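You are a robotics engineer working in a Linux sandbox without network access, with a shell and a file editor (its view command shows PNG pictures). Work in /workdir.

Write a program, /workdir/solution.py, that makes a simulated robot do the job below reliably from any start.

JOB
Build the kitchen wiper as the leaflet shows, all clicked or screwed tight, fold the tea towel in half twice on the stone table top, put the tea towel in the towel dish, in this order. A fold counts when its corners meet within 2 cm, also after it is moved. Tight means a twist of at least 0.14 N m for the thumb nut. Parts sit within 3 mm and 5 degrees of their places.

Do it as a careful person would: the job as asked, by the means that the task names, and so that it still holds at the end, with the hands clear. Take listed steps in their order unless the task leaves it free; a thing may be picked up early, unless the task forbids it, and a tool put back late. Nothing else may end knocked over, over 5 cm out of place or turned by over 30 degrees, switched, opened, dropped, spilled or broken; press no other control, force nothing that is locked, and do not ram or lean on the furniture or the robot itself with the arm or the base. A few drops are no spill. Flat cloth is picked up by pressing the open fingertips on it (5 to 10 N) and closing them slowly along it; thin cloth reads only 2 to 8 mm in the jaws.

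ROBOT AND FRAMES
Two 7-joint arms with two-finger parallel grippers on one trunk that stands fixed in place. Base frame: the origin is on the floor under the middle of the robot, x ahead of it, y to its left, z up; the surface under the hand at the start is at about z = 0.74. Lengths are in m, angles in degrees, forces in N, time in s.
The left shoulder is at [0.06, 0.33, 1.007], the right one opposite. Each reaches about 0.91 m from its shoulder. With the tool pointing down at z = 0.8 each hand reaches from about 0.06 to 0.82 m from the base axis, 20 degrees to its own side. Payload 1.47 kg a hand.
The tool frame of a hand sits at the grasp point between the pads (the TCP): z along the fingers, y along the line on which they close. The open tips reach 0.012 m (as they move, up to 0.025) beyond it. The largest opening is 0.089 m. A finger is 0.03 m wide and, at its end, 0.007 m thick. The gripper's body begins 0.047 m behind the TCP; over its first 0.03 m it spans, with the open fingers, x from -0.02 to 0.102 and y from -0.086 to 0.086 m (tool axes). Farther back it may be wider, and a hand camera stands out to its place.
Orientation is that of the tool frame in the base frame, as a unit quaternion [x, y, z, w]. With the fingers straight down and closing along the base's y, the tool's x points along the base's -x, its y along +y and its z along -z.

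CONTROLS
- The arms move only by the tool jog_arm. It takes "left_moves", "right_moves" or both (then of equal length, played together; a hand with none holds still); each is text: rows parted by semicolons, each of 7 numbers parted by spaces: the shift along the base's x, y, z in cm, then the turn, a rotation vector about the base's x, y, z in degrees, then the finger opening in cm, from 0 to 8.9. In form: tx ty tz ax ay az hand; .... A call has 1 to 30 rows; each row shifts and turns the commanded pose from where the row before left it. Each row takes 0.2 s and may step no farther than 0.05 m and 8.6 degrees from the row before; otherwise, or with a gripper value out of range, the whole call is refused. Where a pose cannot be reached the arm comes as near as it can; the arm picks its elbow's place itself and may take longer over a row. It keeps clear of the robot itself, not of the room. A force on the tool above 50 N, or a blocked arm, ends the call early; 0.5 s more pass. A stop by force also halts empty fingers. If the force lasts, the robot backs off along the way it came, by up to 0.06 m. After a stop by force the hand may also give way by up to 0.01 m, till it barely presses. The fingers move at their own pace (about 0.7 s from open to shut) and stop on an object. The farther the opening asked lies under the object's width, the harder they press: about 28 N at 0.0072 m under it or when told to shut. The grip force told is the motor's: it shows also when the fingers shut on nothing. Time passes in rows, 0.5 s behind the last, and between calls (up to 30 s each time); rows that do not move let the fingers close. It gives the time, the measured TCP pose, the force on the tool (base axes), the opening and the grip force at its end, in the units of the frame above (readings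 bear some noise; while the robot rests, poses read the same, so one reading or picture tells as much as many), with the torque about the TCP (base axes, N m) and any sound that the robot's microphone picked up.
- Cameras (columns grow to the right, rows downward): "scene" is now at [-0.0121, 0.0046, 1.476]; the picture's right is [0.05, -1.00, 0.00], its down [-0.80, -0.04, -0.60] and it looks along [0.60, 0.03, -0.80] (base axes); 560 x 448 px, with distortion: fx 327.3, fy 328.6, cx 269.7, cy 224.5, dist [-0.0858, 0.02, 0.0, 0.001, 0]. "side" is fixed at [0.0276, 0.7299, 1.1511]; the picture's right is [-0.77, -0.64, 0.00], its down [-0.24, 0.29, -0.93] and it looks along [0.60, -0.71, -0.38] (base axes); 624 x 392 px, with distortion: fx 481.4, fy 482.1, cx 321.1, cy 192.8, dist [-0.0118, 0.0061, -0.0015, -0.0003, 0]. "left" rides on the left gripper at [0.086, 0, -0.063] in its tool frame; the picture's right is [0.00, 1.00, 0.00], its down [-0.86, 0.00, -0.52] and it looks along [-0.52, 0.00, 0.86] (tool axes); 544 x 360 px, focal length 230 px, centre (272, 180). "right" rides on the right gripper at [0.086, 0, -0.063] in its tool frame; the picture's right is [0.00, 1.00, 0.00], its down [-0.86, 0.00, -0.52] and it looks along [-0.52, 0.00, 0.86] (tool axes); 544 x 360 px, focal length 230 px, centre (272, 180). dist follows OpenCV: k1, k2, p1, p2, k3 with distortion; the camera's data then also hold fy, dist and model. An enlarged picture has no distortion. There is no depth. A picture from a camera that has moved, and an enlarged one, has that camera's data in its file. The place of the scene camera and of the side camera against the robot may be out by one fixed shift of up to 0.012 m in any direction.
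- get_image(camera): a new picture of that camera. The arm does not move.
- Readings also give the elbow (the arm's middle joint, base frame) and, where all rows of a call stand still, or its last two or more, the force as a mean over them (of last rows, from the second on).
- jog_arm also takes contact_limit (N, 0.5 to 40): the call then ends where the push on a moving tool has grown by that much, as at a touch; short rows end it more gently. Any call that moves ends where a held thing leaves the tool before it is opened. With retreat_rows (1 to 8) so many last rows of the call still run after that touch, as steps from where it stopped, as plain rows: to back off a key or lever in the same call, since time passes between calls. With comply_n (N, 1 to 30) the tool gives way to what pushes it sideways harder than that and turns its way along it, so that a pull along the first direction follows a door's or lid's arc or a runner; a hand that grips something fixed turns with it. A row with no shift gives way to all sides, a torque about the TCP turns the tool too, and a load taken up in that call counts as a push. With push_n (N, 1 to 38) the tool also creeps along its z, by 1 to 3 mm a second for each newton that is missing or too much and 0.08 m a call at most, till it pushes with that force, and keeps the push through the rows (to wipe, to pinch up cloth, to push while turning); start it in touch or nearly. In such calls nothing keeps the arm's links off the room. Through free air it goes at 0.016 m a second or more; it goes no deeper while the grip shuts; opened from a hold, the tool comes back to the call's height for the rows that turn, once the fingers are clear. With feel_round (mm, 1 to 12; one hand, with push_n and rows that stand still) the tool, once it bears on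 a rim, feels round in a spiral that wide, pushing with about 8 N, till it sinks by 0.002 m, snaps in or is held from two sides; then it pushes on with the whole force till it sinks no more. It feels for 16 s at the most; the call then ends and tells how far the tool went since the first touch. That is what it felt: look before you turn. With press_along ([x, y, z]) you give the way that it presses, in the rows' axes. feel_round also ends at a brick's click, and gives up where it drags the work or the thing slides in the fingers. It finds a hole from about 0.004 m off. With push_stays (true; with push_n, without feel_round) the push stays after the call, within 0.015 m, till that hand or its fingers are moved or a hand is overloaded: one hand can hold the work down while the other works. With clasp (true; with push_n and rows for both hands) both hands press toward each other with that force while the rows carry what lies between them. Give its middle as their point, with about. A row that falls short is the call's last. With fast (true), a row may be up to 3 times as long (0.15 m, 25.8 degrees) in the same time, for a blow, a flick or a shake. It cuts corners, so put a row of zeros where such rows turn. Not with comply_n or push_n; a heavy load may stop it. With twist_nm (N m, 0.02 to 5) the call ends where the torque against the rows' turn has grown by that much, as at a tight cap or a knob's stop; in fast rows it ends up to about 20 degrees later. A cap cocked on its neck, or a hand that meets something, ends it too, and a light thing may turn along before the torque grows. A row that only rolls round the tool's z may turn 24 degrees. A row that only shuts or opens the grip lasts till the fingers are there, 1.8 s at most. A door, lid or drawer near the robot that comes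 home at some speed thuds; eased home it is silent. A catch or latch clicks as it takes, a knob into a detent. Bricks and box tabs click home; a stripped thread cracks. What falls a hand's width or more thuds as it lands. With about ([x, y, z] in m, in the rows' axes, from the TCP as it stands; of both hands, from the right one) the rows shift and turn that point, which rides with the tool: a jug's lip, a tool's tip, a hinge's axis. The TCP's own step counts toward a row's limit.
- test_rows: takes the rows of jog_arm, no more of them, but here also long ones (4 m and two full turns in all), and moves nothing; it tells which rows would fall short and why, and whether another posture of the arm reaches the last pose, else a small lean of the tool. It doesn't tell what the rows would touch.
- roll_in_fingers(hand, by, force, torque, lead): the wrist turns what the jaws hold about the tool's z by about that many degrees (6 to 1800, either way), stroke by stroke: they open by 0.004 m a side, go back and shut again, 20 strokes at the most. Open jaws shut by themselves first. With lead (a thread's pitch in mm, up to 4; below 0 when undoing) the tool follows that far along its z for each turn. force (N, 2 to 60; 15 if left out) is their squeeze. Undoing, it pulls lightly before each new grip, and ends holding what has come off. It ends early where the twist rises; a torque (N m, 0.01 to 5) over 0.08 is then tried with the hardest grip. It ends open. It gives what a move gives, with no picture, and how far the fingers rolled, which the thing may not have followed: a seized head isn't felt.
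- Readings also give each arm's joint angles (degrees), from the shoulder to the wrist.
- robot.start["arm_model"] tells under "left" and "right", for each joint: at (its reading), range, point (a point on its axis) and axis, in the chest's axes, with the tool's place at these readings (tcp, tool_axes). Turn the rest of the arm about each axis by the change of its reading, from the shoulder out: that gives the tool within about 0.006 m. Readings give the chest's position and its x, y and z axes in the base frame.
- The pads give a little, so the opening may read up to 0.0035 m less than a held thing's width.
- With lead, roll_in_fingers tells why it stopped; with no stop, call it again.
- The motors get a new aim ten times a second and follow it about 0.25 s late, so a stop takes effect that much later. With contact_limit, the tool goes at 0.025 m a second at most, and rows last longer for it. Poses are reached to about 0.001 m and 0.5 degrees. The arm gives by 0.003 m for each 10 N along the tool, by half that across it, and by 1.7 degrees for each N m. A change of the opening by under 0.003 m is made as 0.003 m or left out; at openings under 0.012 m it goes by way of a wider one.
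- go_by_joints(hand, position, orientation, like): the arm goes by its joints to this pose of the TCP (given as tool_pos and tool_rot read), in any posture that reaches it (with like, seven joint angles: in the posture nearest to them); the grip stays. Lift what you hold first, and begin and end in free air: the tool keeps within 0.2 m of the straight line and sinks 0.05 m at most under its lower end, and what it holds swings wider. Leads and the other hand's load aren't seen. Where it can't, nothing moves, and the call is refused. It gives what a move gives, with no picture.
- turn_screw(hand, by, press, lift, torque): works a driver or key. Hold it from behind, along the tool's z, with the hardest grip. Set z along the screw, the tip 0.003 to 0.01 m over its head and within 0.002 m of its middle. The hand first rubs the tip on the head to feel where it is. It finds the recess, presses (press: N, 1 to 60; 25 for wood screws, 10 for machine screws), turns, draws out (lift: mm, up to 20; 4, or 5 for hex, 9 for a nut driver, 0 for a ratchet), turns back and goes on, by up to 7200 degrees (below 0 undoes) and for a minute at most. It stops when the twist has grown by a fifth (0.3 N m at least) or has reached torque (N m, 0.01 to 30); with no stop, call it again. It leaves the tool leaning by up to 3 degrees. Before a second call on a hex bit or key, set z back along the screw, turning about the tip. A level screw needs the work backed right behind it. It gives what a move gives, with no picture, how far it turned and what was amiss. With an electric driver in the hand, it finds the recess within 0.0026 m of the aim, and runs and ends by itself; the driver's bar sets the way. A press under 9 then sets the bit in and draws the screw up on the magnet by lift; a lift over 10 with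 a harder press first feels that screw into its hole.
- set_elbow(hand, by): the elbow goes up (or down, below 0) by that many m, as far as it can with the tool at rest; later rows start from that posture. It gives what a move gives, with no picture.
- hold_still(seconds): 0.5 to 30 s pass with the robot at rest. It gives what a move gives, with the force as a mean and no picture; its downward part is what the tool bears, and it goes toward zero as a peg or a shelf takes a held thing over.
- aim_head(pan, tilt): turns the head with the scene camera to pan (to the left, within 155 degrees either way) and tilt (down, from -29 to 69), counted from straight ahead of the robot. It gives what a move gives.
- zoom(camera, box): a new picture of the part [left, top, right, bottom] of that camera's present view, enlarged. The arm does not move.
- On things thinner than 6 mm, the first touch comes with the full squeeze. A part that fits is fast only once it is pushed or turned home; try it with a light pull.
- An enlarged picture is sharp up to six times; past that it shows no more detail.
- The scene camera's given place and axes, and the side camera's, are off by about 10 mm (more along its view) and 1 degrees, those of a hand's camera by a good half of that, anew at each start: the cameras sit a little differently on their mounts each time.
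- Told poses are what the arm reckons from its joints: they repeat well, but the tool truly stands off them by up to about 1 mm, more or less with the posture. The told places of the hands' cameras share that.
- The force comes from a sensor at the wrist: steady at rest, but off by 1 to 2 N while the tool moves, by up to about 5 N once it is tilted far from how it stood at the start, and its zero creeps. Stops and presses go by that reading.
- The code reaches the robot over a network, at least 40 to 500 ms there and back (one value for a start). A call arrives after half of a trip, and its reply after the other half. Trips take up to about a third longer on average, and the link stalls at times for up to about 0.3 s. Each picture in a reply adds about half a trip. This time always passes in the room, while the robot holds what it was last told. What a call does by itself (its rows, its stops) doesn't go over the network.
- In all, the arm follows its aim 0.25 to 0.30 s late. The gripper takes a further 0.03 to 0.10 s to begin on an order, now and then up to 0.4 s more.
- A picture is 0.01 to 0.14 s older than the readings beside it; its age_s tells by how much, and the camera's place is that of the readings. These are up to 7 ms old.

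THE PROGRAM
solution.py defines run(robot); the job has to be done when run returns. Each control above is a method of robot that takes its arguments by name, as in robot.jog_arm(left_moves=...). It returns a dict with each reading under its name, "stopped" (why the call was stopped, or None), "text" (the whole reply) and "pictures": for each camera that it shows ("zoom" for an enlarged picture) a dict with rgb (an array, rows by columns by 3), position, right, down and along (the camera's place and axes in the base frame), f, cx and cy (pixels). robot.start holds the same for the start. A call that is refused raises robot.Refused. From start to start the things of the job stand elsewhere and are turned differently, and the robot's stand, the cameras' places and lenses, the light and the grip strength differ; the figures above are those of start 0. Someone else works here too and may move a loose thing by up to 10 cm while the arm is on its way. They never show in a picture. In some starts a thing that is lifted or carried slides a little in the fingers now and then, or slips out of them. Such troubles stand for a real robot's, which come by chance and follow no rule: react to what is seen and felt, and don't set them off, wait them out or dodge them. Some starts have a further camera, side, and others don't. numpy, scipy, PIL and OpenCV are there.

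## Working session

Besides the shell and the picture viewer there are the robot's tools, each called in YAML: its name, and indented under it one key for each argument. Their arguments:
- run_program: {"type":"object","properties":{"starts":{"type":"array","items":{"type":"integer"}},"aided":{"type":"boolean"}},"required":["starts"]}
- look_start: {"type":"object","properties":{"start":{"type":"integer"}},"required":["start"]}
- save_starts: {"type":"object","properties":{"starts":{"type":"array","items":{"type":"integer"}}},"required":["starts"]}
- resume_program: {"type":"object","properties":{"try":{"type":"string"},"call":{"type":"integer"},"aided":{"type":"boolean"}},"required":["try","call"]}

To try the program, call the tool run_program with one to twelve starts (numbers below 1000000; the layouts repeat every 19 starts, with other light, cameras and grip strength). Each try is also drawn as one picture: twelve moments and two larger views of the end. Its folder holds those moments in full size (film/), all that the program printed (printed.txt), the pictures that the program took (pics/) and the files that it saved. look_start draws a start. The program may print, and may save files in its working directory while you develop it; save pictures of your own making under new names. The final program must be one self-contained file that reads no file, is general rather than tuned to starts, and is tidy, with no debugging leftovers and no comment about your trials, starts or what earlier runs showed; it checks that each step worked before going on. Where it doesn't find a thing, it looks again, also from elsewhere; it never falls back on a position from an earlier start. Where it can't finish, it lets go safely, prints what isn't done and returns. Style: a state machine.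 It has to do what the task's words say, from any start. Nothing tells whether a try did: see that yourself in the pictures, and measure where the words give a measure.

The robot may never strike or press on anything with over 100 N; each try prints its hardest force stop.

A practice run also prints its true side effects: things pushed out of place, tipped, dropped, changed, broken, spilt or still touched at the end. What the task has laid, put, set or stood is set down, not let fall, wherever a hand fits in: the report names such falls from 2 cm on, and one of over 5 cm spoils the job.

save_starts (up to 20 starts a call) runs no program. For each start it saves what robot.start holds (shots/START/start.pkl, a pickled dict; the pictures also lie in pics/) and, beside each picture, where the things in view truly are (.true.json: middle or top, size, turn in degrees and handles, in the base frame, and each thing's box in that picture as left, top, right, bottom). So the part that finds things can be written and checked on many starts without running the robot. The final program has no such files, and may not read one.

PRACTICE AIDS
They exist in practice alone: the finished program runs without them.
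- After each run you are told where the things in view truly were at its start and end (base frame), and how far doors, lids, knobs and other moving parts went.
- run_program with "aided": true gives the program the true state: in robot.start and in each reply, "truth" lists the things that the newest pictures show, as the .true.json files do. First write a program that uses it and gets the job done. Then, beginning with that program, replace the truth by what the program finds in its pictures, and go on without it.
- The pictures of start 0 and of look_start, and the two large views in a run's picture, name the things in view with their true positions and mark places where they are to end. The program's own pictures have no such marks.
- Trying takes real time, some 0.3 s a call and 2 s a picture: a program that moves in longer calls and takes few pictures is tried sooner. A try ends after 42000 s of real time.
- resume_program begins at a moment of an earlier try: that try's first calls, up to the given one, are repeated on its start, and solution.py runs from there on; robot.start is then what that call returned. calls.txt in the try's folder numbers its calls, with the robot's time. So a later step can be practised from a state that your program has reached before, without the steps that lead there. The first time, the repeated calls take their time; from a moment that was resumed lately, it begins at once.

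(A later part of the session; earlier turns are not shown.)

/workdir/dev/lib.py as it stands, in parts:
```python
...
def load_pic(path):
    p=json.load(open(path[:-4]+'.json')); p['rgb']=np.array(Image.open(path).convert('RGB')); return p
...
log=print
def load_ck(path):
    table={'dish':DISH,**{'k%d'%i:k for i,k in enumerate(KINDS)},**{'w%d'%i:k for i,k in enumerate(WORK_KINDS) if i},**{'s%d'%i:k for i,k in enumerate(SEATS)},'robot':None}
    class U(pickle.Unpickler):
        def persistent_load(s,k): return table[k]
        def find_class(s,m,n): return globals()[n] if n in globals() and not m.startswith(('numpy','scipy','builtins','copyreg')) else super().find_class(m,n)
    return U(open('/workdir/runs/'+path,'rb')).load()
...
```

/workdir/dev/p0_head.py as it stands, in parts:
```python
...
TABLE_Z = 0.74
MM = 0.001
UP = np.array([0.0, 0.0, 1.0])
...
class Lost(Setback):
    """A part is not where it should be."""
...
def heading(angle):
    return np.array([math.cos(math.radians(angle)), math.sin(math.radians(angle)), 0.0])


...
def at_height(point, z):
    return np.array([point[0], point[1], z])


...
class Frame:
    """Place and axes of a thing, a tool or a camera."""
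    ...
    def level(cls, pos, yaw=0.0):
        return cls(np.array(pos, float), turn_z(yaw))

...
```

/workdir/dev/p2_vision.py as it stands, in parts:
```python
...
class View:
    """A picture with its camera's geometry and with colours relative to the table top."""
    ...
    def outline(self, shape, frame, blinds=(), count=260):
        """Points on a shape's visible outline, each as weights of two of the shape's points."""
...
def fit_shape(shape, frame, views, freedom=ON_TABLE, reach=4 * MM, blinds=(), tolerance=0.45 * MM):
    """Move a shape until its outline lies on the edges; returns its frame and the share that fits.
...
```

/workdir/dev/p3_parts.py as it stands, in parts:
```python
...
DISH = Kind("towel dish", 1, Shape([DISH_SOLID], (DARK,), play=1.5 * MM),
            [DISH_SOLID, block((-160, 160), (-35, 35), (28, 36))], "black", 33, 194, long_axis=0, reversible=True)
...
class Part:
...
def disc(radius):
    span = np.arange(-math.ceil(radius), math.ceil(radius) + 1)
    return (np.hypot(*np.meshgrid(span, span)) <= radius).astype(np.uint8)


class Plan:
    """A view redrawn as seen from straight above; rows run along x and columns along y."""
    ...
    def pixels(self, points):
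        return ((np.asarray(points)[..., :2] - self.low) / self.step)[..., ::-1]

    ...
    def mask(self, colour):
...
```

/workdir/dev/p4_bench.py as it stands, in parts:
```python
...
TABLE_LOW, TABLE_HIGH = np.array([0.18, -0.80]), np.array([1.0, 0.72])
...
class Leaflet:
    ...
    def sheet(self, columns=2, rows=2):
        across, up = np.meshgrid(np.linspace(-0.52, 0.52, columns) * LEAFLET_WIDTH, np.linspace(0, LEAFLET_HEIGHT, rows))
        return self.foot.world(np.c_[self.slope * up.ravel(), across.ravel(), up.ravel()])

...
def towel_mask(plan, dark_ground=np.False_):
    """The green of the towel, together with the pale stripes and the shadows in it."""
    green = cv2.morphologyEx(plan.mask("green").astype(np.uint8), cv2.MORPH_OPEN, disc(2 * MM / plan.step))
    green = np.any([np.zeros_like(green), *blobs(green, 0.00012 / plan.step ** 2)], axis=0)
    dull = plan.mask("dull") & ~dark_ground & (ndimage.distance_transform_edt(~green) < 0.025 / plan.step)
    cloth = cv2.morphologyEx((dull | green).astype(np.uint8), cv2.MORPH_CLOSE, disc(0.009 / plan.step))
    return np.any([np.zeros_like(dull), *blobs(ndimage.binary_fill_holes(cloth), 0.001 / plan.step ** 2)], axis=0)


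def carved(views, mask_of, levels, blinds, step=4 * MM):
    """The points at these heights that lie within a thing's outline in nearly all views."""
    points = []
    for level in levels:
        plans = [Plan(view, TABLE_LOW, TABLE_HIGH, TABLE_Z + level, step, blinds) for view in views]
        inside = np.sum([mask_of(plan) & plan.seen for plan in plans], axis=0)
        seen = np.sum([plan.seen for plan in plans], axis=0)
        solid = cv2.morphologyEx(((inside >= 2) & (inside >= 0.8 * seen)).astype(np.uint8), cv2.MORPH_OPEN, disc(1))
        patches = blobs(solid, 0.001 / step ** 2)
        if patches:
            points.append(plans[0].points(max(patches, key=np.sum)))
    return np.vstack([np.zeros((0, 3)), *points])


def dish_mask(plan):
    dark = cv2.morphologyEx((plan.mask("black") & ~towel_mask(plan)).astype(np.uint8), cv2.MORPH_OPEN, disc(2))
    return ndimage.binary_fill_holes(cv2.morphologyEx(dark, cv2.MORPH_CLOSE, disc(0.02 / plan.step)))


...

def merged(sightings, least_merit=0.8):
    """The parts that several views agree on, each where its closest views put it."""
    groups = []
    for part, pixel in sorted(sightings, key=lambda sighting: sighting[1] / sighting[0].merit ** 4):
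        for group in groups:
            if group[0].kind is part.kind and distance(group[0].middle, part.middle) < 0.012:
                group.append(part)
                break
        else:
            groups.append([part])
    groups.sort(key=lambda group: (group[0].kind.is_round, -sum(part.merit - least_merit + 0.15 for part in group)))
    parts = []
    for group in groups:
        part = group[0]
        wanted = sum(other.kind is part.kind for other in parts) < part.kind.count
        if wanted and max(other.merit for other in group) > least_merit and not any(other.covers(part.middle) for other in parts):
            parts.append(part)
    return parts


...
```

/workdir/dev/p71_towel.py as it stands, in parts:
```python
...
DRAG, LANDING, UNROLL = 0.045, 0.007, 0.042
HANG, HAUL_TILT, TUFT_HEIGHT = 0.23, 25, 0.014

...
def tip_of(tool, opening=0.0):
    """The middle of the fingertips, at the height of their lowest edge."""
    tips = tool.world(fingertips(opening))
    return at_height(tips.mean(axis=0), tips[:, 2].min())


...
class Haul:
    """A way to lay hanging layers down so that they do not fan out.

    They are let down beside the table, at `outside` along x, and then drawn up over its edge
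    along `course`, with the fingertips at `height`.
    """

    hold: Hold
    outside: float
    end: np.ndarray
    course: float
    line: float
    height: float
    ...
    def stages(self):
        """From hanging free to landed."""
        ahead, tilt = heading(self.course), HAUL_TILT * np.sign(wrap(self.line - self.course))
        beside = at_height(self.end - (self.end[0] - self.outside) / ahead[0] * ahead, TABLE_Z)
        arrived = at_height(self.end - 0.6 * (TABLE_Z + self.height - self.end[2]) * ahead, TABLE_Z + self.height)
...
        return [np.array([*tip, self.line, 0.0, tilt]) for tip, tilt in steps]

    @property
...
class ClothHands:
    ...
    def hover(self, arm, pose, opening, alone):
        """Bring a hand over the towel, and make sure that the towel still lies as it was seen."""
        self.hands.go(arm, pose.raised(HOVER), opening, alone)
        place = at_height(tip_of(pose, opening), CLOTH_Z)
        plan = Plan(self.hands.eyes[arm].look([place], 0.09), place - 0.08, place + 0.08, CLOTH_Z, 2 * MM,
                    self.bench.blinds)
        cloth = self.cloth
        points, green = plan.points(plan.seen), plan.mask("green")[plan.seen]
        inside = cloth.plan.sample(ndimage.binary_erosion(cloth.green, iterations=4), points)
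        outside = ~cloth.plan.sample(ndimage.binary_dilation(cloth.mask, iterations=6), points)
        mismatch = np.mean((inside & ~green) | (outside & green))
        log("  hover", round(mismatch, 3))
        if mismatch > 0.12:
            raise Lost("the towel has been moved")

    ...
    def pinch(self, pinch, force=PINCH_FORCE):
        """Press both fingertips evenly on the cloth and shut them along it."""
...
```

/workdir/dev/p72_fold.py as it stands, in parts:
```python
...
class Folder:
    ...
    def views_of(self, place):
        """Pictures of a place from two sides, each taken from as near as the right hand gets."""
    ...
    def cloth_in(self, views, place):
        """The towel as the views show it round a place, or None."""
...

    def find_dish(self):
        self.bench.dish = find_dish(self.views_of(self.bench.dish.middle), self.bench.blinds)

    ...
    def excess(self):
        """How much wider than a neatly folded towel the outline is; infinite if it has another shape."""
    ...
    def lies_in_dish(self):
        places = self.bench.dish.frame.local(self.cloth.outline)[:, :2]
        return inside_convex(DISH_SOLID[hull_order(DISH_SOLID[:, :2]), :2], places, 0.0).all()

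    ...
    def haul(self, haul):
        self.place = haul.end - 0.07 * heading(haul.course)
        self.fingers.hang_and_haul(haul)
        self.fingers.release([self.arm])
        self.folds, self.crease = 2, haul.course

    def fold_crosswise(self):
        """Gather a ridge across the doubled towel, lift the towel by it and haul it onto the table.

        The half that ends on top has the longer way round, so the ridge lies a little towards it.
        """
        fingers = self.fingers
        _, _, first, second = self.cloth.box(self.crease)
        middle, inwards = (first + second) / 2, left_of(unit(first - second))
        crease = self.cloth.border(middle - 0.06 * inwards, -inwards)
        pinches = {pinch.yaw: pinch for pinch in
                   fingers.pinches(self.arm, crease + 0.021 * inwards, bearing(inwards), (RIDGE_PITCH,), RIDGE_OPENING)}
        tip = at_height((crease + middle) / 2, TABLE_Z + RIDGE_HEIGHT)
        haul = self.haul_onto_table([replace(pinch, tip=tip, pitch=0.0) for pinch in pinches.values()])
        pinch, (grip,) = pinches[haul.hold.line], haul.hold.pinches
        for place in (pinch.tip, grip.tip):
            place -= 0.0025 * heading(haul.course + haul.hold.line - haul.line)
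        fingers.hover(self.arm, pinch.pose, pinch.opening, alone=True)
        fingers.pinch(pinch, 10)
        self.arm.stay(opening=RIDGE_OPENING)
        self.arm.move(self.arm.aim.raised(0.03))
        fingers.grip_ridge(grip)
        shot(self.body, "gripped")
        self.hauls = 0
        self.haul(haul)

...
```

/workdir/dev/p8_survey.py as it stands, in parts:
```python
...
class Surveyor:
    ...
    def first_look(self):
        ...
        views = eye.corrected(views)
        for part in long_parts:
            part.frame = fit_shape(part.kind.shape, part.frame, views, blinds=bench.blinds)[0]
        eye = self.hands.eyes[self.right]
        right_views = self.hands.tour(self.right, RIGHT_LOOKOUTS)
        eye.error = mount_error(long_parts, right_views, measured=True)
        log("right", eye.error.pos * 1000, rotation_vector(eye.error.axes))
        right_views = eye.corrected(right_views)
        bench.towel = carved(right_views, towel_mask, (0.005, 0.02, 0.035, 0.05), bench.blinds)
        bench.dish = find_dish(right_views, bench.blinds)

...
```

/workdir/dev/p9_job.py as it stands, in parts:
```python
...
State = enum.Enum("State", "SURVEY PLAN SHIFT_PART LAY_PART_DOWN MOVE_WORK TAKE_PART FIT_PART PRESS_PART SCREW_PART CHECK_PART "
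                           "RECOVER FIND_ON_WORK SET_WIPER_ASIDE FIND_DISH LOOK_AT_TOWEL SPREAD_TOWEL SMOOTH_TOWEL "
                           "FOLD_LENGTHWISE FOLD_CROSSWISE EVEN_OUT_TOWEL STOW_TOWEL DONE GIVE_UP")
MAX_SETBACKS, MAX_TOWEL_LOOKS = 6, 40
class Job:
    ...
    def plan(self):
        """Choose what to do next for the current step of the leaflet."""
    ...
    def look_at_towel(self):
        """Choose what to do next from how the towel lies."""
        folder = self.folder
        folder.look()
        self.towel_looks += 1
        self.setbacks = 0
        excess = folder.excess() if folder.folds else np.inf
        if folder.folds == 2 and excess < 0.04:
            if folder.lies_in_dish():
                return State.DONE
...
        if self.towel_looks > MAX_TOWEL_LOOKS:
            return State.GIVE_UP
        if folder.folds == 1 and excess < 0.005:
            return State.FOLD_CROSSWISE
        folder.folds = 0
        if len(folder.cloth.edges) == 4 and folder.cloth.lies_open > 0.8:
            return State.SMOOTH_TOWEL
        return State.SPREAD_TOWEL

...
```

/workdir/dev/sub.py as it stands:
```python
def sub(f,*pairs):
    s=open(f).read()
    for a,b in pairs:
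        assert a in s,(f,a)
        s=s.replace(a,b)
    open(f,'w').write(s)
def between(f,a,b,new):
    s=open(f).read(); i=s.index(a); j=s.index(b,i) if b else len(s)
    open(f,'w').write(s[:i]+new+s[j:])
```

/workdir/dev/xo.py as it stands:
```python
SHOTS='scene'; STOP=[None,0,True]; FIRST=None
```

View /workdir/pics/m.png

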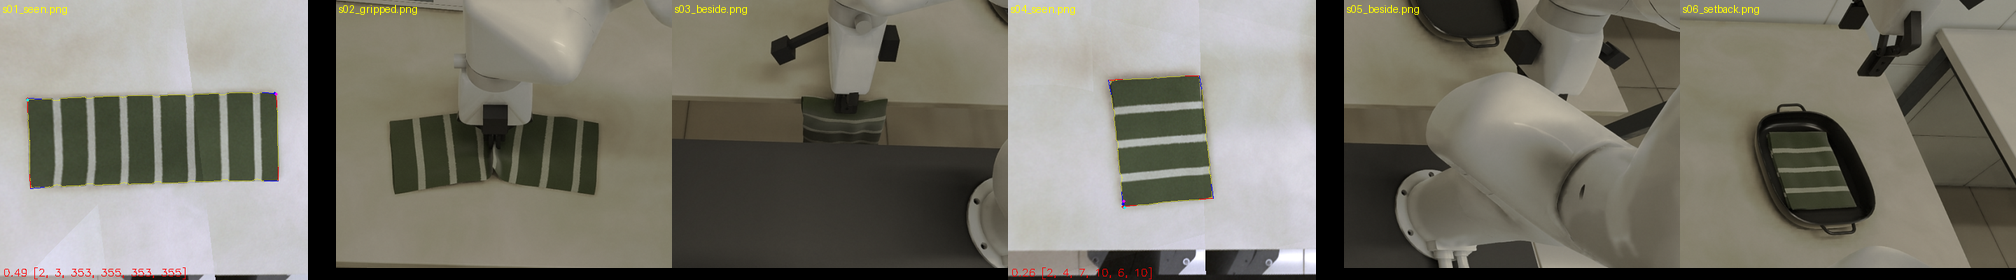

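```bash
cd /workdir/dev; cat > /tmp/e.py <<'E'
from sub import *
sub('p71_towel.py',('HANG, HAUL_TILT, TUFT_HEIGHT = 0.23, 25,','HANG, HAUL_TILT, TUFT_HEIGHT = 0.23, 30,'),
('''        steps = [(beside + HANG * UP, tilt), (beside + self.height * UP, tilt), (arrived, 0), (self.end, 0)]
        return [np.array([*tip, self.line, 0.0, tilt]) for tip, tilt in steps]''',
'''        return [np.array([*tip, self.line, 0.0, tilt])
                for tip in (beside + HANG * UP, beside + self.height * UP, arrived, self.end)]'''),
('''    along `course`, with the fingertips at `height`.''','''    along `course`, with the fingertips at `height`. The hand leans the way that it pulls.'''),
('''        points, green = plan.points(plan.seen), plan.mask("green")[plan.seen]''','''        steep = plan.seen & (plan.slant < 1.2)
        points, green = plan.points(steep), plan.mask("green")[steep]'''),
('CLOTH_Z, 2 * MM,\n                    self.bench.blinds)\n        cloth = self.cloth','cloth.plan.z, 2 * MM,\n                    self.bench.blinds)'),
('''        place = at_height(tip_of(pose, opening), CLOTH_Z)
''','''        cloth, place = self.cloth, at_height(tip_of(pose, opening), CLOTH_Z)
'''))
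sub('p72_fold.py',('''haul it onto the table.

        The half that ends on top has the longer way round, so the ridge lies a little towards it.
        """''','''haul it onto the table."""'''),
('''        for place in (pinch.tip, grip.tip):
            place -= 0.0025 * heading(haul.course + haul.hold.line - haul.line)
''',''),
('find_dish(self.views_of(self.bench.dish.middle), self.bench.blinds)','find_dish(self.views_of(self.bench.dish.middle), self.bench)'))
sub('p8_survey.py',('find_dish(right_views, bench.blinds)','find_dish(right_views, bench)'),('0.035, 0.05), bench.blinds)','0.035, 0.05), bench)'))
sub('p4_bench.py',('def carved(views, mask_of, levels, blinds, step=4 * MM):','def carved(views, mask_of, levels, bench, step=4 * MM):'),
('Plan(view, TABLE_LOW, TABLE_HIGH, TABLE_Z + level, step, blinds)','Plan(view, (bench.front - 0.01, TABLE_LOW[1]), TABLE_HIGH, TABLE_Z + level, step, bench.blinds)'))
between('p4_bench.py','def find_dish(','def merged(','''def find_dish(views, bench):
    """The dish, where it stood before or else where the largest dark patch lies."""
    guesses = [bench.dish.frame] if bench.dish else []
    points = carved(views, dish_mask, (0.02,), bench)[:, :2]
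    if len(points) > 300:
        middle, sides, angle = cv2.minAreaRect((points / MM).astype(np.float32))
        guesses.append(Frame.level(at_height(np.array(middle) * MM, TABLE_Z), angle + 90 * (sides[0] < sides[1])))
    fits = [fit_shape(DISH.shape, guess, views, reach=0.02, blinds=bench.blinds) for guess in guesses]
    frame, merit = max(fits, key=lambda fit: fit[1], default=(None, 0.0))
    log("dish", [(f.pos, round(f.yaw), round(m, 2)) for f, m in fits])
    if merit < 0.45:
        raise Lost("the towel dish was not found")
    return Part(DISH, frame)


''')
E
PYTHONPATH=. python3 /tmp/e.py; ls ../runs/062_start6/pics | tail -22 | tr '\n' ' '; cat > t_d2.py <<'E'
exec(open('lib.py').read())
job=load_ck('062_start6/ck0819.pkl'); f=job.folder; b=job.bench; eye=job.hands.eyes[job.body.right]
fs=sorted(glob.glob('/workdir/runs/062_start6/pics/*zoom*.png'))
V=[View(load_pic(p),eye.error,0.089) for p in fs[-7:-1]]
d=find_dish(V,b); b.dish=d
cl=f.cloth_in(V,d.middle); f.fingers.cloth=cl; print(cl.middle,cl.lies_open,f.excess(),f.lies_in_dish())
pl=cl.plan; im=np.clip(pl.raw*200,0,255).astype(np.uint8); im[~pl.seen]=0
for q in pl.pixels(cl.outline[::2]).round().astype(int): im[q[1],q[0]]=(255,255,0)
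g=im.copy(); g[pl.mask('green')]=(0,255,0)
sheet([im[150:550,200:600],g[150:550,200:600]],2)
E
python3 t_d2.py
```

```text
872_zoom.json 872_zoom.png 875_scene.json 875_scene.png 877_scene.json 877_scene.png 882_zoom.json 882_zoom.png 883_zoom.json 883_zoom.png 884_zoom.json 884_zoom.png 886_zoom.json 886_zoom.png 887_zoom.json 887_zoom.png 888_zoom.json 888_zoom.png 889_scene.json 889_scene.png 890_zoom.json 890_zoom.png dish [(array([ 0.4848, -0.4457,  0.74  ]), -174, 0.86)]
  size [123.7317 181.7377 126.1603 176.5096]
[ 0.4888 -0.4467  0.745 ] 0.24923267162761942 -0.00033968124511915554 True
```

View /workdir/pics/m.png

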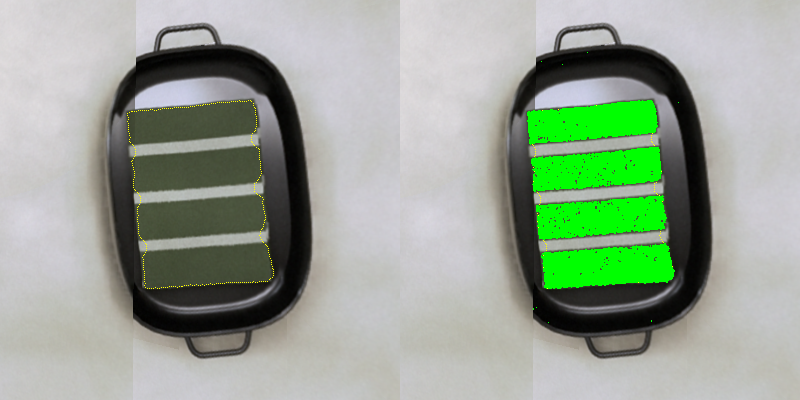

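```bash
cd /workdir/dev; cat > /tmp/e.py <<'E'
from sub import *
sub('p4_bench.py',('''    green = cv2.morphologyEx(plan.mask("green").astype(np.uint8), cv2.MORPH_OPEN, disc(2 * MM / plan.step))
''','''    green = cv2.medianBlur(plan.mask("green").astype(np.uint8), int(5 * MM / plan.step) | 1)
'''),
('''(plan.mask("black") & ~towel_mask(plan))''','''(plan.mask("black") & ~towel_mask(plan, np.True_))'''))
sub('p9_job.py',('''        if folder.folds == 2 and excess < 0.04:
            if folder.lies_in_dish():
                return State.DONE
            return State.EVEN_OUT_TOWEL if excess > 0.008 and folder.hauls < 2 else State.STOW_TOWEL
        if self.towel_looks > MAX_TOWEL_LOOKS:
            return State.GIVE_UP
''','''        if folder.folds == 2 and folder.lies_in_dish():
            folder.folds = 2 if excess < 0.02 else 1
            return State.DONE if folder.folds == 2 else State.GIVE_UP
        if self.towel_looks > MAX_TOWEL_LOOKS:
            return State.GIVE_UP
        if folder.folds == 2 and excess < 0.04:
            return State.EVEN_OUT_TOWEL if excess > 0.008 and folder.hauls < 2 else State.STOW_TOWEL
'''))
E
PYTHONPATH=. python3 /tmp/e.py; python3 t_d2.py; echo "SHOTS=False; STOP=[None,0,False]; FIRST=None" > xo.py; ./mk.sh xdev.py xj.py xo.py
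cat > sumry.sh <<'E'
#!/bin/bash
# sumry.sh run : one block per start
for d in $(ls -d /workdir/runs/$1_start* | sort -t t -k3 -n); do echo "== $(basename $d): $(grep -o ' t[0-9.]*' $d/log.txt | tail -1) $(tail -1 $d/printed.txt | cut -c1-${2:-90})"
awk '/^STATE/{s=$2;n=$3; if(s~/spread|smooth|fold|even|stow/)printf "%s ",substr(s,1,6)} /^SETBACK/{printf "\n   !%s(%s) %s\n",s,n,substr($0,9,70)} /^LAY landed/{printf "[%s] ",$4} /^RESULT seen/{match($0,/open [0-9.]*/);printf "%s ",substr($0,RSTART+6,3)} END{print ""}' $d/log.txt | grep -v '^$'; done
E
chmod +x sumry.sh
```

```text
dish [(array([ 0.4848, -0.4457,  0.74  ]), -174, 0.86), (array([ 0.4848, -0.4457,  0.74  ]), 6, 0.86)]
  size [124.1799 181.7194 125.8526 176.4993]
[ 0.4889 -0.4467  0.745 ] 0.2493982820677015 -0.0006474487668999829 True
```

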